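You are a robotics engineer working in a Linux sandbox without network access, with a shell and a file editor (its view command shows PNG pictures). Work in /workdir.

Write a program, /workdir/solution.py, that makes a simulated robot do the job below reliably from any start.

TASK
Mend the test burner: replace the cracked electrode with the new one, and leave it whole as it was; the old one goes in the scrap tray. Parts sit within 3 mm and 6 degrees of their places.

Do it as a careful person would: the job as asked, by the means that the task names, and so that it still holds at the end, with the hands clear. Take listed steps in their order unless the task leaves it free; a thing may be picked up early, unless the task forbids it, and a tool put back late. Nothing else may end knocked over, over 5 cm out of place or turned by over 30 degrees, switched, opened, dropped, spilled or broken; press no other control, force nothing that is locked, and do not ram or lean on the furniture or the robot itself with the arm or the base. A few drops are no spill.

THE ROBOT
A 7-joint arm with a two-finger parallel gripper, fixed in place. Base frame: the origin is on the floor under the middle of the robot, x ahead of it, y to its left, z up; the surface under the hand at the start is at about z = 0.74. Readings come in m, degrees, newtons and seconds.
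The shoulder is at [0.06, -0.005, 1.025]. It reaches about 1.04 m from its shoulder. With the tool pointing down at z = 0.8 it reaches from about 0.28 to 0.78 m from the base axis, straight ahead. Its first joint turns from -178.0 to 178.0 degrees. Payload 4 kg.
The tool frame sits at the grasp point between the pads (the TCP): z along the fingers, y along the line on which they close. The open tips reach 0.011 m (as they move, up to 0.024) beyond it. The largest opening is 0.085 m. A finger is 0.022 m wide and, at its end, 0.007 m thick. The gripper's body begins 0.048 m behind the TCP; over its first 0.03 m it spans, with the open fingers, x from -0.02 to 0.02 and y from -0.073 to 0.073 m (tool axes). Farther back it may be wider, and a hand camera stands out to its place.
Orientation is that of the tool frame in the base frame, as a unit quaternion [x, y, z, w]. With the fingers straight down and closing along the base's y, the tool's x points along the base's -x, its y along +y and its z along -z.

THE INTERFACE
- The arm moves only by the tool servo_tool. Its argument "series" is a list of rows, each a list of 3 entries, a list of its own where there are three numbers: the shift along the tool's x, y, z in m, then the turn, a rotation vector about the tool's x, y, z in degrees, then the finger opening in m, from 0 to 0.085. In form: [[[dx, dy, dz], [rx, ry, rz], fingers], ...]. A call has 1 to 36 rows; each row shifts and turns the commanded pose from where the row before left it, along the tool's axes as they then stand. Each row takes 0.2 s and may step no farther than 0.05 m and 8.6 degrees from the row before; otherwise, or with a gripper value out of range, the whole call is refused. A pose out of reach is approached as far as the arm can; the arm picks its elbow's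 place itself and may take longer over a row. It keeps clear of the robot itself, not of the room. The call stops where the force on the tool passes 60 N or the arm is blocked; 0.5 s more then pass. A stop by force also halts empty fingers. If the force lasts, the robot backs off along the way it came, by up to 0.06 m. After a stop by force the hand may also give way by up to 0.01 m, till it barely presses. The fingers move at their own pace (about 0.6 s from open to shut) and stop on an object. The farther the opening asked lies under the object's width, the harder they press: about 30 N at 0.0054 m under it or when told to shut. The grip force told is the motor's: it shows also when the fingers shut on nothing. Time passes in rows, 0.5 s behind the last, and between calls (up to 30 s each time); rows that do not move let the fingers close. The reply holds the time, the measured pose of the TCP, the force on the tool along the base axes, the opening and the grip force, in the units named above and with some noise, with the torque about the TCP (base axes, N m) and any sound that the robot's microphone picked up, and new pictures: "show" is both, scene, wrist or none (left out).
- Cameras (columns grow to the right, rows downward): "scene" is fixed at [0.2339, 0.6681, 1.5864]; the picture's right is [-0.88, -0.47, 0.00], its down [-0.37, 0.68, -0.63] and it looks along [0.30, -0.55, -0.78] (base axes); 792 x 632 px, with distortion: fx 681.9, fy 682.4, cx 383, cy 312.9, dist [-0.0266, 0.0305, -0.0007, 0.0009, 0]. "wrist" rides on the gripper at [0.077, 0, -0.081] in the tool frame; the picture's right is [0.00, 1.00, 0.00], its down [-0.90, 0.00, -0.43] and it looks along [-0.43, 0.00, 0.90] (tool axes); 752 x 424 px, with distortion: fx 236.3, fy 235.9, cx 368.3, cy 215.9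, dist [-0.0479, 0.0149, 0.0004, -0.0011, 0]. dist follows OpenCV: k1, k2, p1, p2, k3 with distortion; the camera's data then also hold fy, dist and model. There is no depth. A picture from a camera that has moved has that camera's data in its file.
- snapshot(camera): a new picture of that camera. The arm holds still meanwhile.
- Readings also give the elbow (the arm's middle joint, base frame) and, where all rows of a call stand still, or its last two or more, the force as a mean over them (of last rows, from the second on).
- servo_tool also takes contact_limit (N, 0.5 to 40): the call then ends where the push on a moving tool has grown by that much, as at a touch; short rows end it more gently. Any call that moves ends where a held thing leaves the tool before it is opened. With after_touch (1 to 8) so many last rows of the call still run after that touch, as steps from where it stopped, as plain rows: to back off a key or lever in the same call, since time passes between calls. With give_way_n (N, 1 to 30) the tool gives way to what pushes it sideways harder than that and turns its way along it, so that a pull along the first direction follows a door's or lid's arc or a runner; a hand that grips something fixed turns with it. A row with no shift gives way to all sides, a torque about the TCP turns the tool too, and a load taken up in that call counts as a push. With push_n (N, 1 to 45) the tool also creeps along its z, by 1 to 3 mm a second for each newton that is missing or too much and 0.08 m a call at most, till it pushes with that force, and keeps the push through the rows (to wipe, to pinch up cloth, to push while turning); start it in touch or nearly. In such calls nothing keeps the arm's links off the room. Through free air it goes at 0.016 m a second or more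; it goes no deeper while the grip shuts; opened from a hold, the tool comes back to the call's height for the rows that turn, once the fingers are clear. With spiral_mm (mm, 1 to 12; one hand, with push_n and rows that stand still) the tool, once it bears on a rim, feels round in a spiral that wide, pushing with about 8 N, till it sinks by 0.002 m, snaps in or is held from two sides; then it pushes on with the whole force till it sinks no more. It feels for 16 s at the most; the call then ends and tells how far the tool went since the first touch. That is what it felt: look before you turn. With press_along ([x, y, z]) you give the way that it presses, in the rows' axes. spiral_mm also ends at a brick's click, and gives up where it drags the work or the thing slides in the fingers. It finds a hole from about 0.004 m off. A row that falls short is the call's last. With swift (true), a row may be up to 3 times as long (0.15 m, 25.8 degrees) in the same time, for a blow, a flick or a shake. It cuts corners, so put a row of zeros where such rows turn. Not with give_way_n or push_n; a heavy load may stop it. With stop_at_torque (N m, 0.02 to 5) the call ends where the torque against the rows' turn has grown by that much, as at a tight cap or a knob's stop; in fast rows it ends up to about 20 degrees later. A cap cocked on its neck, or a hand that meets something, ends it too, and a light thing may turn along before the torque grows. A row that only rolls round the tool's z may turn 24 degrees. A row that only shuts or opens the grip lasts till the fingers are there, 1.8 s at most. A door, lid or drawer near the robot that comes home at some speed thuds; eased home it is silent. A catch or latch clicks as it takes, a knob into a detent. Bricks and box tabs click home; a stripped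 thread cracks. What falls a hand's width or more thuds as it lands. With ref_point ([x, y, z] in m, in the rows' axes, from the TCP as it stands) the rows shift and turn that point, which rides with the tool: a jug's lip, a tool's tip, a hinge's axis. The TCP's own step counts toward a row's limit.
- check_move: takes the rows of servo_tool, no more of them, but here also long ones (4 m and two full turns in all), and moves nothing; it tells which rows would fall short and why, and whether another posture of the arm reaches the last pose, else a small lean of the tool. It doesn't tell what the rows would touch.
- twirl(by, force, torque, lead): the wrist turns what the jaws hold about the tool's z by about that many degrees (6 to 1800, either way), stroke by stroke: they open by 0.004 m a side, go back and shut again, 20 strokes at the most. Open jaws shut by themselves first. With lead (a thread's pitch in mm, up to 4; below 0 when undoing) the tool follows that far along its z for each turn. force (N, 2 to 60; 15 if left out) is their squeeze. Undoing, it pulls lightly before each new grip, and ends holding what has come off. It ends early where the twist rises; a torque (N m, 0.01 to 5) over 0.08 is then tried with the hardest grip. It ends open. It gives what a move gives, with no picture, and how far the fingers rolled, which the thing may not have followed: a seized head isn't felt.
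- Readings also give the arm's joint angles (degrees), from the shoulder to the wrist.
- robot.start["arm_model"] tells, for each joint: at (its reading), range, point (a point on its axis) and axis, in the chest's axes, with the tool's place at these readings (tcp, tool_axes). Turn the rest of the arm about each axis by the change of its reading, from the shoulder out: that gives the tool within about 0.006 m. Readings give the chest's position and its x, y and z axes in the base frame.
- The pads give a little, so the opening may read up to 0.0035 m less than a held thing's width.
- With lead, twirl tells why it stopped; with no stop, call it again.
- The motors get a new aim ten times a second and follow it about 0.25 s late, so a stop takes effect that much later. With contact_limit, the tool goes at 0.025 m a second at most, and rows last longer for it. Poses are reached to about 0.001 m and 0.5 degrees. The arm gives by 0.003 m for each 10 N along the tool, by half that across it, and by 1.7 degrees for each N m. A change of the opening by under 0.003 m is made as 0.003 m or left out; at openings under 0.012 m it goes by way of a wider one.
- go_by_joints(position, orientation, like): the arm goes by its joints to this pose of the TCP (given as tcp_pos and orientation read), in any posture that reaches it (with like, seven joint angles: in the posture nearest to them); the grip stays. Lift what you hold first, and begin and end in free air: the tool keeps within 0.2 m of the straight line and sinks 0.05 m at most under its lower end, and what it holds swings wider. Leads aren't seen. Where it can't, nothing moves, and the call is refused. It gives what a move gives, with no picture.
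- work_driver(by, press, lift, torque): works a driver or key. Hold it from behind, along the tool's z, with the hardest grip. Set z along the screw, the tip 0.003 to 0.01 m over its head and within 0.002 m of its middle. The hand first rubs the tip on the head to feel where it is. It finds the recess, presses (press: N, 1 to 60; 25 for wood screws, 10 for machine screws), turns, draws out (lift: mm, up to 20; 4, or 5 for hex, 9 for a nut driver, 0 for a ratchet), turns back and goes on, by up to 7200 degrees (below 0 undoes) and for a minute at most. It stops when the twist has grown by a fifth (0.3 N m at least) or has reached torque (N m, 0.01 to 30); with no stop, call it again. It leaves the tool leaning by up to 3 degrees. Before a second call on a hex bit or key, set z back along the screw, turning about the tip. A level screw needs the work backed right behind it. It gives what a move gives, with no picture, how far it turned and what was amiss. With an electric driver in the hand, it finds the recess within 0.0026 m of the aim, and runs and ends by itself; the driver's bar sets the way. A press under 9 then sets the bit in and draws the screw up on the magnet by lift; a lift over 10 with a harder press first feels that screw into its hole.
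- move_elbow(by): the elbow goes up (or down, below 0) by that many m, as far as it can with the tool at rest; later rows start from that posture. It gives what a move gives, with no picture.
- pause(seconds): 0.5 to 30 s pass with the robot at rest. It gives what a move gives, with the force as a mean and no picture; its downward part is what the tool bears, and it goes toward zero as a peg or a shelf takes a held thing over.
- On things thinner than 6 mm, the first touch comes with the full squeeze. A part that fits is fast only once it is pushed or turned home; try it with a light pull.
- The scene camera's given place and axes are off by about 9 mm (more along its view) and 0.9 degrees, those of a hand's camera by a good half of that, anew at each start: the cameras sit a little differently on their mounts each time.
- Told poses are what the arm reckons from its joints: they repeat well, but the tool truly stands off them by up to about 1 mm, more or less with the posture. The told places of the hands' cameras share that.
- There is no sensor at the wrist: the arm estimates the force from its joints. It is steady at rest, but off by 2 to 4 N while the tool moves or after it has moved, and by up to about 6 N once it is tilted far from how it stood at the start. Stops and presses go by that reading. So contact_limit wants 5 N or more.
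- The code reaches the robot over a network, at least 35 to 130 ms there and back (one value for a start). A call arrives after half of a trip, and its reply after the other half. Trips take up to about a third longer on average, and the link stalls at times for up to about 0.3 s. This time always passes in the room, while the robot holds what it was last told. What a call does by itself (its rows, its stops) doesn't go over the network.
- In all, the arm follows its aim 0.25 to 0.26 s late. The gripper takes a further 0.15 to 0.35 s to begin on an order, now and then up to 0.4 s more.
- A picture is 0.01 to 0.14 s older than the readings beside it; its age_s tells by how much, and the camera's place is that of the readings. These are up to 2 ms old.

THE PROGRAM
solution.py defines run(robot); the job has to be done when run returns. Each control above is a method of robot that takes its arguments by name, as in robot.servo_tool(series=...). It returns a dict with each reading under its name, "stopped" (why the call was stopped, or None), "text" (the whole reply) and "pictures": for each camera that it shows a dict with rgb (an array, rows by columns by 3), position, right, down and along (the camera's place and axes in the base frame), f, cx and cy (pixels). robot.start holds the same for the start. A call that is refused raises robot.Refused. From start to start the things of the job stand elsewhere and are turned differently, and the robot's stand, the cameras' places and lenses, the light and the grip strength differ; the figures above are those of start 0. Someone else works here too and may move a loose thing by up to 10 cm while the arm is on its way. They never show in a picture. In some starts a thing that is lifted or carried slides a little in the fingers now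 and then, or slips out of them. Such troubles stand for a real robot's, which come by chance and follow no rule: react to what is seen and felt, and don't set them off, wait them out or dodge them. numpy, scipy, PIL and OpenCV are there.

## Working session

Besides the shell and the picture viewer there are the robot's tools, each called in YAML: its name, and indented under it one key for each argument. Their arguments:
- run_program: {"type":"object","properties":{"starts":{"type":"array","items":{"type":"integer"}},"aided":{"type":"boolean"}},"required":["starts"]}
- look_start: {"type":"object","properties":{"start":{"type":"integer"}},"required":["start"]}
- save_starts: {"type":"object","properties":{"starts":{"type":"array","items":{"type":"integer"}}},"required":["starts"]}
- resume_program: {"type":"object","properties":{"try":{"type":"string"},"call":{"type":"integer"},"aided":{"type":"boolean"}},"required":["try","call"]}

Start 0 reads:
time: 0.0
tcp_pos: [0.4999, -0.2145, 1.0417]
orientation: [0.0, 1.0, 0.0, 0.001]
force: [0.0, 0.0, 0.0]
ft_torque: [0.0, 0.0, 0.0]
finger_gap: 0.0852
finger_force: 0.0
joint angles: [-2.1, 28.0, 40.2, 75.8, -17.8, 82.3, -138.8]
elbow: [0.261, -0.014, 1.3941]
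chest position: [0.0, 0.0, 1.025]
chest axes: [[1.0, 0.0, 0.0], [0.0, 1.0, 0.0], [0.0, 0.0, 1.0]]
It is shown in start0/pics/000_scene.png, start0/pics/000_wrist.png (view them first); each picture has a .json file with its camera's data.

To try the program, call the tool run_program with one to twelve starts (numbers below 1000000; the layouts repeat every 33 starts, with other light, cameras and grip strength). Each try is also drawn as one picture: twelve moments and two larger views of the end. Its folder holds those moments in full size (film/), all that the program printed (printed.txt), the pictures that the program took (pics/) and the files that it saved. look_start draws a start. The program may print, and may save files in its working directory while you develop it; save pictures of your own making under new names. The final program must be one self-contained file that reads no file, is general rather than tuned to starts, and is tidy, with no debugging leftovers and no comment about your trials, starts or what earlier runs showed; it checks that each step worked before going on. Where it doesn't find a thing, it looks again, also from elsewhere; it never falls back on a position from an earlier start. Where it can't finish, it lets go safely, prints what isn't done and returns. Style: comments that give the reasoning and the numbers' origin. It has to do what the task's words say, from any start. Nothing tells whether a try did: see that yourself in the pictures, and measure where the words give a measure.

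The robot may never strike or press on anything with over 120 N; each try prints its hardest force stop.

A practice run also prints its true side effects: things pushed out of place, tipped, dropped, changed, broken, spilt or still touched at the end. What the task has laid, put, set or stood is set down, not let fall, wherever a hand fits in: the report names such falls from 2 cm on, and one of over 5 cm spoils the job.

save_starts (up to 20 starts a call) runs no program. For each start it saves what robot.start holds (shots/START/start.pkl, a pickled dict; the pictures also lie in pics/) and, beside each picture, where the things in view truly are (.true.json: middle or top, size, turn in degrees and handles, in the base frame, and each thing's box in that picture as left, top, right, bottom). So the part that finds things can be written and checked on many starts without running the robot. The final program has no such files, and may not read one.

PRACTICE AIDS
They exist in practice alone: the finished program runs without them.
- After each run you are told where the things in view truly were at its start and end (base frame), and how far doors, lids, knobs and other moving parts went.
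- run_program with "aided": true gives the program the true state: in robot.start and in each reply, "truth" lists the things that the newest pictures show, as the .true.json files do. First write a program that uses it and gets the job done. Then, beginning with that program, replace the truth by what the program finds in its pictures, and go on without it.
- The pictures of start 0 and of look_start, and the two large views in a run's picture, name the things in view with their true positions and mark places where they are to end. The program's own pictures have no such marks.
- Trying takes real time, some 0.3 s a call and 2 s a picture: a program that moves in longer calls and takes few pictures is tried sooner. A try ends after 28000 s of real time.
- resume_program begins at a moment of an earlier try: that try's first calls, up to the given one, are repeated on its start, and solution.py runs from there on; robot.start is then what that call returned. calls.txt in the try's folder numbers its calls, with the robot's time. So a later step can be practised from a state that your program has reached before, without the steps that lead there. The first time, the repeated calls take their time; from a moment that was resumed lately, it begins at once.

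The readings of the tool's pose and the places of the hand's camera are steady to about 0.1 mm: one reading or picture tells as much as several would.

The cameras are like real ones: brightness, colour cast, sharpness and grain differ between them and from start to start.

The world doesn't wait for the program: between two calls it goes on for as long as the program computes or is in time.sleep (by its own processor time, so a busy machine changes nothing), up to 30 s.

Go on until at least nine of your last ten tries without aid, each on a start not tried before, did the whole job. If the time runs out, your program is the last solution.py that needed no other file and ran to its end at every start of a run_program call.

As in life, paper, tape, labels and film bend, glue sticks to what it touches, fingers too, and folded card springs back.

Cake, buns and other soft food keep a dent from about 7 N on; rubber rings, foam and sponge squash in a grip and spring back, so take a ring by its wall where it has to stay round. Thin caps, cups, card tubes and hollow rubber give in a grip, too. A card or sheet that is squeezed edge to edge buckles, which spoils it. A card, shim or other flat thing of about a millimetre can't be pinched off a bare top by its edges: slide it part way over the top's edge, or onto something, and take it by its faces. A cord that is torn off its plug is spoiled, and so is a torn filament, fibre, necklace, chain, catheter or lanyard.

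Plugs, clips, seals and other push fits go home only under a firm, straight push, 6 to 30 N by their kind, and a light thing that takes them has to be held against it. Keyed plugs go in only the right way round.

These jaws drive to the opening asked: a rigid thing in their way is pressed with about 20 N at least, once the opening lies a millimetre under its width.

```bash
cd /workdir; ls -laR . | head -50; cat start0/pics/*.json; nproc; free -g; python3 -c "import cv2, numpy, scipy; print(cv2.__version__, numpy.__version__, scipy.__version__)"
```

```text
.:
total 16
drwxr-xr-x  4 agent agent 4096 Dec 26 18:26 .
drwxr-xr-x 22 root  root  4096 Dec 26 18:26 ..
drwxr-xr-x  2 agent agent 4096 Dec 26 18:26 pics
drwxr-xr-x  3 agent agent 4096 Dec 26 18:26 start0

./pics:
total 8
drwxr-xr-x 2 agent agent 4096 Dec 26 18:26 .
drwxr-xr-x 4 agent agent 4096 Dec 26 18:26 ..

./start0:
total 12
drwxr-xr-x 3 agent agent 4096 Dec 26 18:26 .
drwxr-xr-x 4 agent agent 4096 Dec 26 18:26 ..
drwxr-xr-x 2 agent agent 4096 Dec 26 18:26 pics

./start0/pics:
total 1116
drwxr-xr-x 2 agent agent   4096 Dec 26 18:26 .
drwxr-xr-x 3 agent agent   4096 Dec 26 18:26 ..
-rw-r--r-- 1 agent agent    278 Jan  1  1970 000_scene.json
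-rw-r--r-- 1 agent agent 646512 Jan  1  1970 000_scene.png
-rw-r--r-- 1 agent agent    273 Jan  1  1970 000_wrist.json
-rw-r--r-- 1 agent agent 475359 Jan  1  1970 000_wrist.png
{"position": [0.2339, 0.6681, 1.5864], "right": [-0.8811, -0.4729, 0.0], "down": [-0.3674, 0.6845, -0.6297], "along": [0.2978, -0.5548, -0.7768], "f": 681.9, "cx": 383.0, "cy": 312.9, "fy": 682.4, "dist": [-0.0266, 0.0305, -0.0007, 0.0009, 0], "model": "radial", "age_s": 0.089}{"position": [0.4228, -0.2149, 1.123], "right": [-0.001, 1.0, -0.0007], "down": [0.9015, 0.0013, 0.4328], "along": [0.4328, -0.0002, -0.9015], "f": 236.3, "cx": 368.3, "cy": 215.9, "fy": 235.9, "dist": [-0.0479, 0.0149, 0.0004, -0.0011, 0], "model": "radial", "age_s": 0.1}2
               total        used        free      shared  buff/cache   available
Mem:               3           0           3           0           0           3
Swap:              0           0           0
4.12.0 2.3.5 1.16.1
```

View /workdir/start0/pics/000_scene.png

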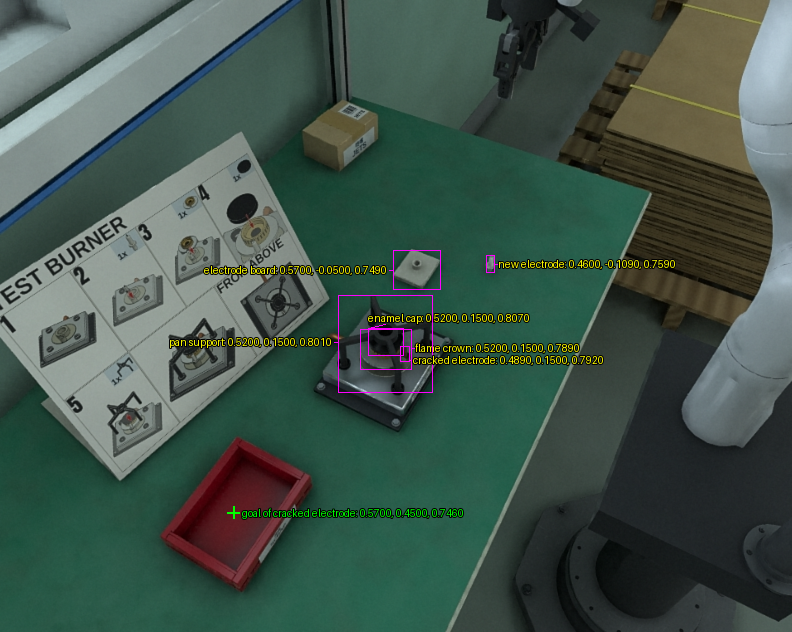

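View /workdir/start0/pics/000_wrist.png

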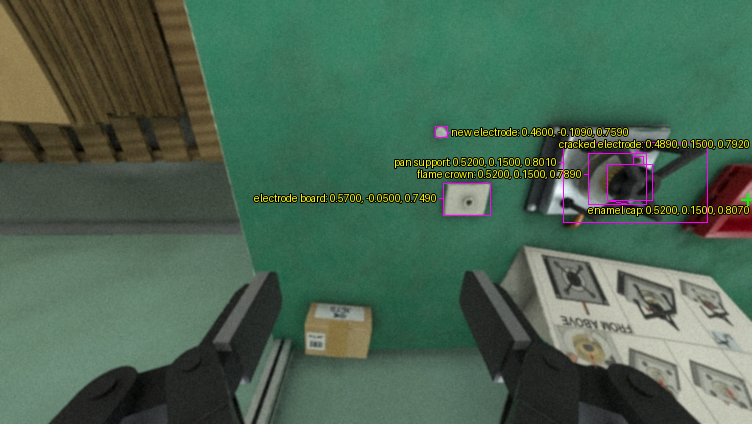

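save_starts:
  starts: [0,1,2,3,4,5,6,7,8,9,10,11,12,13,14,15,16,17,18,19]

```text
shots/0: start.pkl, pics/000_scene.true.json, pics/000_wrist.true.json
shots/1: start.pkl, pics/000_scene.true.json, pics/000_wrist.true.json
shots/2: start.pkl, pics/000_scene.true.json, pics/000_wrist.true.json
shots/3: start.pkl, pics/000_scene.true.json, pics/000_wrist.true.json
shots/4: start.pkl, pics/000_scene.true.json, pics/000_wrist.true.json
shots/5: start.pkl, pics/000_scene.true.json, pics/000_wrist.true.json
shots/6: start.pkl, pics/000_scene.true.json, pics/000_wrist.true.json
shots/7: start.pkl, pics/000_scene.true.json, pics/000_wrist.true.json
shots/8: start.pkl, pics/000_scene.true.json, pics/000_wrist.true.json
shots/9: start.pkl, pics/000_scene.true.json, pics/000_wrist.true.json
shots/10: start.pkl, pics/000_scene.true.json, pics/000_wrist.true.json
shots/11: start.pkl, pics/000_scene.true.json, pics/000_wrist.true.json
shots/12: start.pkl, pics/000_scene.true.json, pics/000_wrist.true.json
shots/13: start.pkl, pics/000_scene.true.json, pics/000_wrist.true.json
shots/14: start.pkl, pics/000_scene.true.json, pics/000_wrist.true.json
shots/15: start.pkl, pics/000_scene.true.json, pics/000_wrist.true.json
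shots/16: start.pkl, pics/000_scene.true.json, pics/000_wrist.true.json
shots/17: start.pkl, pics/000_scene.true.json, pics/000_wrist.true.json
shots/18: start.pkl, pics/000_scene.true.json, pics/000_wrist.true.json
shots/19: start.pkl, pics/000_scene.true.json, pics/000_wrist.true.json
```

look_start:
  start: 1

```text
time: 0.0
tcp_pos: [0.4373, 0.1392, 1.1149]
orientation: [0.0, 1.0, 0.001, 0.0]
force: [0.0, 0.0, 0.0]
ft_torque: [0.0, 0.0, 0.0]
finger_gap: 0.0853
finger_force: 0.0
joint angles: [-16.4, 18.6, -52.2, 78.9, 14.5, 89.5, 145.6]
elbow: [0.182, -0.0439, 1.425]
chest position: [0.0, 0.0001, 1.0248]
chest axes: [[1.0, -0.0002, 0.0], [0.0002, 1.0, 0.0], [0.0, 0.0, 1.0]]
pictures: runs/002_start1/pics/000_scene.png, runs/002_start1/pics/000_wrist.png
```

save_starts:
  starts: [20,21,22,23,24,25,26,27,28,29,30,31,32]

```text
shots/20: start.pkl, pics/000_scene.true.json, pics/000_wrist.true.json
shots/21: start.pkl, pics/000_scene.true.json, pics/000_wrist.true.json
shots/22: start.pkl, pics/000_scene.true.json, pics/000_wrist.true.json
shots/23: start.pkl, pics/000_scene.true.json, pics/000_wrist.true.json
shots/24: start.pkl, pics/000_scene.true.json, pics/000_wrist.true.json
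shots/25: start.pkl, pics/000_scene.true.json, pics/000_wrist.true.json
shots/26: start.pkl, pics/000_scene.true.json, pics/000_wrist.true.json
shots/27: start.pkl, pics/000_scene.true.json, pics/000_wrist.true.json
shots/28: start.pkl, pics/000_scene.true.json, pics/000_wrist.true.json
shots/29: start.pkl, pics/000_scene.true.json, pics/000_wrist.true.json
shots/30: start.pkl, pics/000_scene.true.json, pics/000_wrist.true.json
shots/31: start.pkl, pics/000_scene.true.json, pics/000_wrist.true.json
shots/32: start.pkl, pics/000_scene.true.json, pics/000_wrist.true.json
```

```bash
cd /workdir; ls shots/0 shots/0/pics; cat shots/0/pics/000_scene.true.json; echo; cat shots/1/pics/000_scene.true.json; python3 -c "
import pickle
d=pickle.load(open('shots/0/start.pkl','rb'))
for k,v in d.items():
    if k=='pictures':
        for c,p in v.items(): print(c,{a:(b if a!='rgb' else b.shape) for a,b in p.items()})
    else: print(k,v)
"
```

```text
shots/0:
pics
start.pkl

shots/0/pics:
000_scene.json
000_scene.png
000_scene.true.json
000_wrist.json
000_wrist.png
000_wrist.true.json
{"time_s": 0.0, "things": [{"name": "new electrode", "centre": [0.46, -0.109, 0.759], "size": [0.015, 0.015, 0.039], "yaw": 10.0, "tilt": 0, "foot_top_z": [0.74, 0.779], "box": [486, 255, 494, 272]}, {"name": "flame crown", "centre": [0.52, 0.15, 0.789], "size": [0.075, 0.076, 0.034], "yaw": 180.0, "tilt": 0, "foot_top_z": [0.772, 0.806], "box": [360, 329, 411, 369]}, {"name": "enamel cap", "centre": [0.52, 0.15, 0.807], "size": [0.051, 0.051, 0.014], "yaw": -90.0, "tilt": 0, "foot_top_z": [0.8, 0.814], "box": [368, 328, 403, 355]}, {"name": "pan support", "centre": [0.52, 0.15, 0.801], "size": [0.103, 0.103, 0.061], "yaw": -90.0, "tilt": 0, "foot_top_z": [0.77, 0.831], "box": [338, 295, 432, 392]},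 {"name": "cracked electrode", "centre": [0.489, 0.15, 0.792], "size": [0.015, 0.015, 0.039], "yaw": -90.0, "tilt": 0, "foot_top_z": [0.773, 0.812], "box": [400, 346, 409, 361]}, {"name": "scrap tray", "top": [0.57, 0.45, 0.746], "size": [0.132, 0.092], "yaw": -90.0}, {"name": "electrode board", "centre": [0.57, -0.05, 0.749], "size": [0.07, 0.056, 0.019], "yaw": -90.0, "tilt": 0, "foot_top_z": [0.74, 0.759], "box": [393, 250, 440, 289]}]}
{"time_s": 0.0, "things": [{"name": "new electrode", "centre": [0.487, 0.45, 0.759], "size": [0.015, 0.015, 0.039], "yaw": 65.0, "tilt": 0, "foot_top_z": [0.74, 0.779], "box": [374, 317, 382, 337]}, {"name": "flame crown", "centre": [0.333, 0.474, 0.789], "size": [0.075, 0.076, 0.034], "yaw": -135.0, "tilt": 0, "foot_top_z": [0.772, 0.806], "box": [351, 354, 400, 380]}, {"name": "enamel cap", "centre": [0.332, 0.474, 0.807], "size": [0.051, 0.051, 0.014], "yaw": -45.0, "tilt": 0, "foot_top_z": [0.8, 0.814], "box": [359, 346, 392, 367]}, {"name": "pan support", "centre": [0.332, 0.474, 0.801], "size": [0.103, 0.103, 0.061], "yaw": -45.0, "tilt": 0, "foot_top_z": [0.77, 0.831], "box": [330, 320, 420, 401]}, {"name": "cracked electrode", "centre": [0.311, 0.452, 0.792], "size": [0.015, 0.015, 0.039], "yaw": -45.0, "tilt": 0, "foot_top_z": [0.773, 0.812], "box": [388, 361, 396, 378]}, {"name": "scrap tray", "top": [0.156, 0.721, 0.746], "size": [0.132, 0.092], "yaw": -45.0}, {"name": "electrode board", "centre": [0.509, 0.368, 0.749], "size": [0.07, 0.056, 0.019], "yaw": -45.0, "tilt": 0, "foot_top_z": [0.74, 0.759], "box": [399, 309, 446, 340]}]}stopped None
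text time: 0.0
tcp_pos: [0.4999, -0.2145, 1.0417]
orientation: [0.0, 1.0, 0.0, 0.001]
force: [0.0, 0.0, 0.0]
ft_torque: [0.0, 0.0, 0.0]
finger_gap: 0.0852
finger_force: 0.0
joint angles: [-2.1, 28.0, 40.2, 75.8, -17.8, 82.3, -138.8]
elbow: [0.261, -0.014, 1.3941]
chest position: [0.0, 0.0, 1.025]
chest axes: [[1.0, 0.0, 0.0], [0.0, 1.0, 0.0], [0.0, 0.0, 1.0]]
time 0.0
tcp_pos [0.4999, -0.2145, 1.0417]
orientation [0.0, 1.0, 0.0, 0.001]
force [0.0, 0.0, 0.0]
ft_torque [0.0, 0.0, 0.0]
finger_gap 0.0852
finger_force 0.0
joint angles [-2.1, 28.0, 40.2, 75.8, -17.8, 82.3, -138.8]
elbow [0.261, -0.014, 1.3941]
chest position [0.0, 0.0, 1.025]
chest axes [[1.0, 0.0, 0.0], [0.0, 1.0, 0.0], [0.0, 0.0, 1.0]]
scene {'position': array([0.2339, 0.6681, 1.5864]), 'right': array([-0.8811, -0.4729,  0.    ]), 'down': array([-0.3674,  0.6845, -0.6297]), 'along': array([ 0.2978, -0.5548, -0.7768]), 'f': 681.9, 'cx': 383.0, 'cy': 312.9, 'fy': 682.4, 'dist': array([-0.0266,  0.0305, -0.0007,  0.0009,  0.    ]), 'model': 'radial', 'age_s': 0.089, 'rgb': (632, 792, 3)}
wrist {'position': array([ 0.4228, -0.2149,  1.123 ]), 'right': array([-1.e-03,  1.e+00, -7.e-04]), 'down': array([0.9015, 0.0013, 0.4328]), 'along': array([ 4.328e-01, -2.000e-04, -9.015e-01]), 'f': 236.3, 'cx': 368.3, 'cy': 215.9, 'fy': 235.9, 'dist': array([-0.0479,  0.0149,  0.0004, -0.0011,  0.    ]), 'model': 'radial', 'age_s': 0.1, 'rgb': (424, 752, 3)}
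arm_model {'at': [-2.07, 27.98, 40.17, 75.85, -17.84, 82.32, -138.77], 'range': [[-175.0, 175.0], [-126.0, 126.0], [-175.0, 175.0], [2.0, 145.0], [-175.0, 175.0], [-117.0, 117.0], [-175.0, 175.0]], 'point': [[0.06, 0.0, -0.1284], [0.0598, -0.0054, 0.0], [0.1582, -0.0153, 0.1858], [0.2606, -0.0141, 0.3697], [0.4199, -0.1455, 0.3403], [0.499, -0.2145, 0.3264], [0.4995, -0.2144, 0.1589]], 'axis': [[0.0, 0.0, 1.0], [0.0361, 0.9993, 0.0], [-0.4688, 0.0169, -0.8832], [0.5969, 0.7431, -0.3026], [-0.746, 0.6528, 0.1317], [0.6587, 0.7524, 0.0012], [-0.0023, 0.0005, 1.0]], 'slides': [False, False, False, False, False, False, False], 'tcp': [0.4999, -0.2145, 0.0169], 'tool_axes': [[-1.0, -0.0005, -0.0023], [-0.0005, 1.0, -0.0005], [0.0023, -0.0005, -1.0]]}
```

View /workdir/runs/002_start1/pics/000_scene.png

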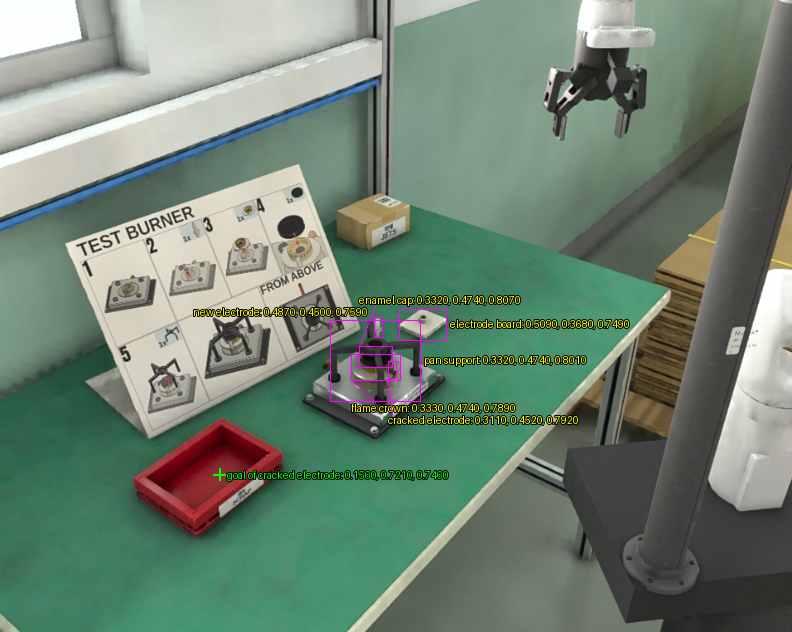

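```bash
cd /workdir; cat > survey.py <<'E'
import json,pickle,numpy as np,cv2
for s in range(33):
    d=pickle.load(open(f'shots/{s}/start.pkl','rb'))
    T={}
    for c in ('scene','wrist'):
        for t in json.load(open(f'shots/{s}/pics/000_{c}.true.json'))['things']: T[t['name']]=t
    sc=[t['name'][:3] for t in json.load(open(f'shots/{s}/pics/000_scene.true.json'))['things']]
    print(s,'tcp',d['tcp_pos'],d['orientation'],'cam',d['pictures']['scene']['position'], d['pictures']['scene']['f'],d['pictures']['scene']['rgb'].shape,d['pictures']['wrist']['f'],d['pictures']['wrist']['rgb'].shape,len(sc))
    print('    ',' | '.join(f"{n[:9]} {t.get('centre',t.get('top'))} {t['yaw']:.0f}" for n,t in T.items()))
E
python3 survey.py
python3 - <<'E'
import cv2,numpy as np
for k in range(3):
    ims=[cv2.resize(cv2.imread(f'/workdir/shots/{s}/pics/000_scene.png'),(495,395),interpolation=cv2.INTER_AREA) for s in range(k*12,min(33,k*12+12))]
    for i,im in enumerate(ims): cv2.putText(im,str(k*12+i),(5,25),0,1,(0,255,255),2)
    while len(ims)<12: ims.append(ims[0]*0)
    cv2.imwrite(f'/workdir/pics/m{k}.png',np.vstack([np.hstack(ims[i*4:i*4+4]) for i in range(3)]))
E
```

```text
0 tcp [0.4999, -0.2145, 1.0417] [0.0, 1.0, 0.0, 0.001] cam [0.2339 0.6681 1.5864] 681.9 (632, 792, 3) 236.3 (424, 752, 3) 7
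     new elect [0.46, -0.109, 0.759] 10 | flame cro [0.52, 0.15, 0.789] 180 | enamel ca [0.52, 0.15, 0.807] -90 | pan suppo [0.52, 0.15, 0.801] -90 | cracked e [0.489, 0.15, 0.792] -90 | scrap tra [0.57, 0.45, 0.746] -90 | electrode [0.57, -0.05, 0.749] -90
1 tcp [0.4373, 0.1392, 1.1149] [0.0, 1.0, 0.001, 0.0] cam [-0.7211  0.6064  1.5566] 838.2 (632, 792, 3) 236.3 (424, 752, 3) 7
     new elect [0.487, 0.45, 0.759] 65 | flame cro [0.333, 0.474, 0.789] -135 | enamel ca [0.332, 0.474, 0.807] -45 | pan suppo [0.332, 0.474, 0.801] -45 | cracked e [0.311, 0.452, 0.792] -45 | scrap tra [0.156, 0.721, 0.746] -45 | electrode [0.509, 0.368, 0.749] -45
2 tcp [0.45, 0.0923, 1.0861] [0.0, 1.0, 0.0, 0.0] cam [-0.5841  0.4643  1.6908] 838.2 (632, 792, 3) 236.3 (424, 752, 3) 7
     new elect [0.526, 0.464, 0.759] -70 | flame cro [0.368, 0.438, 0.789] -135 | enamel ca [0.368, 0.438, 0.807] -45 | pan suppo [0.368, 0.438, 0.801] -45 | cracked e [0.346, 0.416, 0.792] -45 | scrap tra [0.191, 0.686, 0.746] -45 | electrode [0.545, 0.332, 0.749] -45
3 tcp [0.4679, 0.2756, 1.0194] [0.0, 1.0, -0.001, -0.001] cam [-0.3292  0.3164  1.4133] 714.4 (632, 792, 3) 236.3 (424, 752, 3) 8
     new elect [0.566, 0.219, 0.759] -61 | flame cro [0.403, 0.403, 0.789] -135 | enamel ca [0.403, 0.403, 0.807] -45 | pan suppo [0.403, 0.403, 0.801] -45 | cracked e [0.381, 0.381, 0.792] -45 | scrap tra [0.226, 0.65, 0.746] -45 | electrode [0.58, 0.297, 0.749] -45 | leaflet [0.54, 0.664, 0.873] -33
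4 tcp [0.2909, 0.3561, 1.0195] [0.0, 1.0, 0.0, 0.0] cam [ 0.6568 -0.0699  1.5457] 761.8 (632, 792, 3) 236.3 (424, 752, 3) 9
     new elect [0.471, 0.262, 0.759] -141 | flame cro [0.403, 0.403, 0.789] -135 | enamel ca [0.403, 0.403, 0.807] -45 | pan suppo [0.403, 0.403, 0.801] -45 | cracked e [0.381, 0.381, 0.792] -45 | scrap tra [0.226, 0.65, 0.757] -45 | electrode [0.58, 0.297, 0.749] -45 | leaflet [0.645, 0.527, 0.873] -38
5 tcp [0.389, 0.1609, 1.0523] [0.0, 1.0, 0.0, 0.0] cam [-0.3079  0.3739  1.8989] 838.2 (632, 792, 3) 236.3 (424, 752, 3) 7
     new elect [0.536, 0.36, 0.759] 140 | flame cro [0.439, 0.438, 0.789] -135 | enamel ca [0.438, 0.438, 0.807] -45 | pan suppo [0.438, 0.438, 0.801] -45 | cracked e [0.417, 0.416, 0.792] -45 | scrap tra [0.262, 0.686, 0.746] -45 | electrode [0.615, 0.332, 0.749] -45
6 tcp [-0.0216, 0.3755, 1.0925] [0.0, 1.0, 0.0, 0.0] cam [ 0.3995 -0.0899  1.484 ] 708.1 (632, 792, 3) 236.3 (424, 752, 3) 6
     new elect [0.263, 0.435, 0.759] -120 | flame cro [0.368, 0.438, 0.789] -135 | enamel ca [0.368, 0.438, 0.807] -45 | pan suppo [0.368, 0.438, 0.801] -45 | cracked e [0.346, 0.416, 0.792] -45 | scrap tra [0.191, 0.686, 0.746] -45
7 tcp [-0.0058, 0.3762, 1.071] [0.0, 1.0, 0.0, 0.0] cam [-0.3086  0.6916  1.5505] 838.2 (632, 792, 3) 236.3 (424, 752, 3) 6
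     new elect [0.459, 0.527, 0.759] 128 | flame cro [0.368, 0.509, 0.789] -135 | enamel ca [0.368, 0.509, 0.807] -45 | pan suppo [0.368, 0.509, 0.801] -45 | cracked e [0.346, 0.487, 0.792] -45 | scrap tra [0.191, 0.757, 0.746] -45
8 tcp [0.3189, 0.3308, 1.0315] [-0.001, 1.0, -0.001, -0.001] cam [-0.0032 -0.4964  1.6689] 838.2 (632, 792, 3) 236.3 (424, 752, 3) 7
     new elect [0.656, -0.034, 0.767] -37 | flame cro [0.62, 0.05, 0.789] 180 | enamel ca [0.62, 0.05, 0.807] -90 | pan suppo [0.62, 0.05, 0.801] -90 | cracked e [0.589, 0.05, 0.792] -90 | scrap tra [0.67, 0.35, 0.757] -90
9 tcp [0.4049, 0.1096, 1.1027] [0.001, 1.0, 0.001, 0.001] cam [-0.3627  0.6047  1.5198] 763.4 (632, 792, 3) 236.3 (424, 752, 3) 6
     new elect [0.571, 0.345, 0.759] -94 | flame cro [0.333, 0.545, 0.789] -135 | enamel ca [0.332, 0.544, 0.807] -45 | pan suppo [0.332, 0.544, 0.801] -45 | cracked e [0.311, 0.522, 0.792] -45 | scrap tra [0.156, 0.792, 0.746] -45
10 tcp [0.4389, 0.1825, 1.0679] [0.0, 1.0, 0.0, 0.0] cam [ 0.7245 -0.1277  1.4561] 776.8 (632, 792, 3) 236.3 (424, 752, 3) 7
     new elect [0.769, 0.376, 0.759] -62 | flame cro [0.439, 0.438, 0.789] -135 | enamel ca [0.438, 0.438, 0.807] -45 | pan suppo [0.438, 0.438, 0.801] -45 | cracked e [0.417, 0.416, 0.792] -45 | scrap tra [0.262, 0.686, 0.746] -45 | electrode [0.615, 0.332, 0.749] -45
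11 tcp [0.0329, 0.4586, 1.0184] [0.0, 1.0, 0.0, 0.0] cam [ 0.6285 -0.2432  1.8677] 838.2 (632, 792, 3) 236.3 (424, 752, 3) 7
     new elect [0.685, 0.349, 0.759] 11 | flame cro [0.439, 0.438, 0.789] -135 | enamel ca [0.438, 0.438, 0.807] -45 | pan suppo [0.438, 0.438, 0.801] -45 | cracked e [0.417, 0.416, 0.792] -45 | scrap tra [0.262, 0.686, 0.757] -45
12 tcp [0.4789, 0.2564, 1.0582] [0.0, 1.0, 0.001, 0.0] cam [ 0.2854 -0.3567  1.5434] 802.1 (632, 792, 3) 236.3 (424, 752, 3) 8
     new elect [0.665, -0.169, 0.759] 97 | flame cro [0.52, 0.0, 0.789] 180 | enamel ca [0.52, 0.0, 0.807] -90 | pan suppo [0.52, 0.0, 0.801] -90 | cracked e [0.489, 0.0, 0.792] -90 | scrap tra [0.57, 0.3, 0.757] -90 | leaflet [0.803, 0.128, 0.873] -92
13 tcp [0.432, -0.1458, 1.1055] [0.001, 1.0, 0.0, 0.0] cam [0.1    0.6344 1.4771] 838.2 (632, 792, 3) 236.3 (424, 752, 3) 8
     new elect [0.409, -0.064, 0.759] -122 | flame cro [0.52, 0.0, 0.789] 180 | enamel ca [0.52, 0.0, 0.807] -90 | pan suppo [0.52, 0.0, 0.801] -90 | cracked e [0.489, 0.0, 0.792] -90 | scrap tra [0.57, 0.3, 0.746] -90 | electrode [0.57, -0.2, 0.749] -90 | leaflet [0.738, -0.105, 0.873] -95
14 tcp [0.2808, 0.364, 1.0817] [0.0, 1.0, 0.0, 0.0] cam [0.3556 1.1086 1.7126] 838.2 (632, 792, 3) 236.3 (424, 752, 3) 6
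     new elect [0.597, 0.132, 0.759] -71 | flame cro [0.52, 0.2, 0.789] 180 | enamel ca [0.52, 0.2, 0.807] -90 | pan suppo [0.52, 0.2, 0.801] -90 | cracked e [0.489, 0.2, 0.792] -90 | scrap tra [0.57, 0.5, 0.746] -90
15 tcp [0.0161, 0.3761, 1.0918] [0.0, 1.0, 0.0, 0.0] cam [ 0.5693 -0.0418  1.4817] 678.7 (632, 792, 3) 236.3 (424, 752, 3) 6
     new elect [0.417, 0.379, 0.759] 100 | flame cro [0.439, 0.509, 0.789] -135 | enamel ca [0.439, 0.509, 0.807] -45 | pan suppo [0.439, 0.509, 0.801] -45 | cracked e [0.417, 0.487, 0.792] -45 | scrap tra [0.262, 0.757, 0.746] -45
16 tcp [0.4313, 0.1091, 1.1161] [0.0, 1.0, -0.001, 0.0] cam [0.0388 0.6613 1.5573] 722.9 (632, 792, 3) 236.3 (424, 752, 3) 7
     new elect [0.43, 0.005, 0.759] 119 | flame cro [0.52, 0.2, 0.789] 180 | enamel ca [0.52, 0.2, 0.807] -90 | pan suppo [0.52, 0.2, 0.801] -90 | cracked e [0.489, 0.2, 0.792] -90 | scrap tra [0.57, 0.5, 0.746] -90 | electrode [0.57, 0.0, 0.749] -90
17 tcp [0.3518, 0.2508, 1.1036] [0.002, 1.0, 0.001, 0.001] cam [-0.3804  0.8205  1.4411] 724.0 (632, 792, 3) 236.3 (424, 752, 3) 7
     new elect [0.31, 0.317, 0.759] -145 | flame cro [0.297, 0.509, 0.789] -135 | enamel ca [0.297, 0.509, 0.807] -45 | pan suppo [0.297, 0.509, 0.801] -45 | cracked e [0.275, 0.487, 0.792] -45 | scrap tra [0.12, 0.757, 0.746] -45 | electrode [0.474, 0.403, 0.749] -45
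18 tcp [0.0052, 0.4276, 1.06] [0.0, 1.0, 0.0, 0.0] cam [-0.5225  0.6369  1.3541] 813.9 (632, 792, 3) 236.3 (424, 752, 3) 6
     new elect [0.331, 0.381, 0.759] 142 | flame cro [0.333, 0.545, 0.789] -135 | enamel ca [0.332, 0.544, 0.807] -45 | pan suppo [0.332, 0.544, 0.801] -45 | cracked e [0.311, 0.522, 0.792] -45 | scrap tra [0.156, 0.792, 0.746] -45
19 tcp [0.4017, 0.1835, 1.0313] [0.0, 1.0, 0.0, 0.0] cam [-0.3216  0.5587  1.4254] 838.2 (632, 792, 3) 236.3 (424, 752, 3) 7
     new elect [0.502, 0.38, 0.747] -123 | flame cro [0.403, 0.474, 0.789] -135 | enamel ca [0.403, 0.474, 0.807] -45 | pan suppo [0.403, 0.474, 0.801] -45 | cracked e [0.381, 0.452, 0.792] -45 | scrap tra [0.226, 0.721, 0.746] -45 | electrode [0.58, 0.368, 0.749] -45
20 tcp [0.4309, 0.3307, 1.0631] [0.0, 1.0, 0.0, 0.0] cam [-0.6178  0.7952  1.6042] 838.2 (632, 792, 3) 236.3 (424, 752, 3) 8
     new elect [0.636, 0.376, 0.759] 84 | flame cro [0.368, 0.438, 0.789] -135 | enamel ca [0.368, 0.438, 0.807] -45 | pan suppo [0.368, 0.438, 0.801] -45 | cracked e [0.346, 0.416, 0.792] -45 | scrap tra [0.191, 0.686, 0.746] -45 | electrode [0.545, 0.332, 0.749] -45 | leaflet [0.653, 0.554, 0.873] -45
21 tcp [0.3276, 0.2738, 1.084] [0.001, 1.0, 0.0, 0.0] cam [ 0.5463 -0.1937  1.3321] 838.2 (632, 792, 3) 236.3 (424, 752, 3) 7
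     new elect [0.483, 0.457, 0.759] 12 | flame cro [0.333, 0.474, 0.789] -135 | enamel ca [0.332, 0.474, 0.807] -45 | pan suppo [0.332, 0.474, 0.801] -45 | cracked e [0.311, 0.452, 0.792] -45 | scrap tra [0.156, 0.721, 0.746] -45 | electrode [0.509, 0.368, 0.749] -45
22 tcp [0.3527, -0.2954, 1.0526] [-0.001, 1.0, 0.001, 0.002] cam [-0.0099 -0.4228  1.5362] 838.2 (632, 792, 3) 236.3 (424, 752, 3) 7
     new elect [0.405, -0.109, 0.759] -58 | flame cro [0.52, 0.0, 0.789] 180 | enamel ca [0.52, 0.0, 0.807] -90 | pan suppo [0.52, 0.0, 0.801] -90 | cracked e [0.489, 0.0, 0.792] -90 | scrap tra [0.57, 0.3, 0.746] -90 | electrode [0.57, -0.2, 0.749] -90
23 tcp [0.4795, 0.2559, 1.0269] [0.0, 1.0, 0.0, 0.0] cam [-0.1707  0.846   1.4032] 824.6 (632, 792, 3) 236.3 (424, 752, 3) 7
     new elect [0.589, 0.3, 0.759] -139 | flame cro [0.474, 0.474, 0.789] -135 | enamel ca [0.474, 0.474, 0.807] -45 | pan suppo [0.474, 0.474, 0.801] -45 | cracked e [0.452, 0.452, 0.792] -45 | scrap tra [0.297, 0.721, 0.746] -45 | electrode [0.651, 0.368, 0.749] -45
24 tcp [-0.0913, 0.3648, 1.0646] [0.0, 1.0, 0.0, 0.0] cam [-0.3684  0.8942  1.4343] 823.1 (632, 792, 3) 236.3 (424, 752, 3) 6
     new elect [0.45, 0.503, 0.759] -72 | flame cro [0.297, 0.509, 0.789] -135 | enamel ca [0.297, 0.509, 0.807] -45 | pan suppo [0.297, 0.509, 0.801] -45 | cracked e [0.275, 0.487, 0.792] -45 | scrap tra [0.12, 0.757, 0.746] -45
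25 tcp [0.4356, 0.3249, 1.0659] [0.0, 1.0, 0.0, 0.0] cam [0.6561 0.0603 1.5629] 659.5 (632, 792, 3) 236.3 (424, 752, 3) 7
     new elect [0.529, 0.342, 0.759] 172 | flame cro [0.439, 0.509, 0.789] -135 | enamel ca [0.439, 0.509, 0.807] -45 | pan suppo [0.439, 0.509, 0.801] -45 | cracked e [0.417, 0.487, 0.792] -45 | scrap tra [0.262, 0.757, 0.746] -45 | electrode [0.615, 0.403, 0.749] -45
26 tcp [0.3991, -0.2278, 1.1006] [0.001, 1.0, 0.001, 0.0] cam [-0.0923  0.5217  1.4251] 813.4 (632, 792, 3) 236.3 (424, 752, 3) 7
     new elect [0.442, -0.026, 0.759] -74 | flame cro [0.52, 0.05, 0.789] 180 | enamel ca [0.52, 0.05, 0.807] -90 | pan suppo [0.52, 0.05, 0.801] -90 | cracked e [0.489, 0.05, 0.792] -90 | scrap tra [0.57, 0.35, 0.746] -90 | electrode [0.57, -0.15, 0.749] -90
27 tcp [0.3477, 0.3009, 1.0658] [-0.001, 1.0, 0.0, 0.0] cam [ 0.21   -0.1886  1.6196] 838.2 (632, 792, 3) 236.3 (424, 752, 3) 7
     new elect [0.385, 0.142, 0.759] -146 | flame cro [0.52, 0.2, 0.789] 180 | enamel ca [0.52, 0.2, 0.807] -90 | pan suppo [0.52, 0.2, 0.801] -90 | cracked e [0.489, 0.2, 0.792] -90 | scrap tra [0.57, 0.5, 0.757] -90
28 tcp [0.2803, 0.3648, 1.0907] [0.0, 1.0, 0.0, 0.0] cam [-0.6095  0.4816  1.8111] 838.2 (632, 792, 3) 236.3 (424, 752, 3) 7
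     new elect [0.256, 0.456, 0.759] -23 | flame cro [0.332, 0.545, 0.789] -135 | enamel ca [0.332, 0.544, 0.807] -45 | pan suppo [0.332, 0.544, 0.801] -45 | cracked e [0.31, 0.523, 0.792] -45 | scrap tra [0.156, 0.792, 0.746] -45 | electrode [0.509, 0.438, 0.749] -45
29 tcp [0.4094, 0.21, 1.0864] [0.0, 1.0, 0.0, 0.0] cam [ 0.2429 -0.6709  1.6616] 838.2 (632, 792, 3) 236.3 (424, 752, 3) 7
     new elect [0.491, -0.06, 0.759] -85 | flame cro [0.52, 0.1, 0.789] 180 | enamel ca [0.52, 0.1, 0.807] -90 | pan suppo [0.52, 0.1, 0.801] -90 | cracked e [0.489, 0.1, 0.792] -90 | scrap tra [0.57, 0.4, 0.757] -90
30 tcp [0.3441, 0.3048, 1.0635] [-0.001, 1.0, 0.0, 0.0] cam [-0.2967  0.7253  1.5727] 810.2 (632, 792, 3) 236.3 (424, 752, 3) 8
     new elect [0.273, 0.412, 0.759] 16 | flame cro [0.297, 0.509, 0.789] -135 | enamel ca [0.297, 0.509, 0.807] -45 | pan suppo [0.297, 0.509, 0.801] -45 | cracked e [0.275, 0.487, 0.792] -45 | scrap tra [0.12, 0.757, 0.746] -45 | electrode [0.474, 0.403, 0.749] -45 | leaflet [0.499, 0.613, 0.873] -52
31 tcp [0.3294, 0.3207, 1.0343] [0.0, 1.0, 0.0, 0.0] cam [0.4719 0.0237 1.5287] 788.1 (632, 792, 3) 236.3 (424, 752, 3) 7
     new elect [0.334, 0.471, 0.759] -126 | flame cro [0.439, 0.509, 0.789] -135 | enamel ca [0.439, 0.509, 0.807] -45 | pan suppo [0.439, 0.509, 0.801] -45 | cracked e [0.417, 0.487, 0.792] -45 | scrap tra [0.262, 0.757, 0.746] -45 | electrode [0.615, 0.403, 0.749] -45
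32 tcp [0.3047, 0.3298, 1.0784] [0.0, 1.0, 0.0, 0.0] cam [ 0.2337 -0.362   1.4801] 712.3 (632, 792, 3) 236.3 (424, 752, 3) 7
     new elect [0.477, -0.061, 0.759] -160 | flame cro [0.52, 0.1, 0.789] 180 | enamel ca [0.52, 0.1, 0.807] -90 | pan suppo [0.52, 0.1, 0.801] -90 | cracked e [0.489, 0.1, 0.792] -90 | scrap tra [0.57, 0.4, 0.757] -90
```

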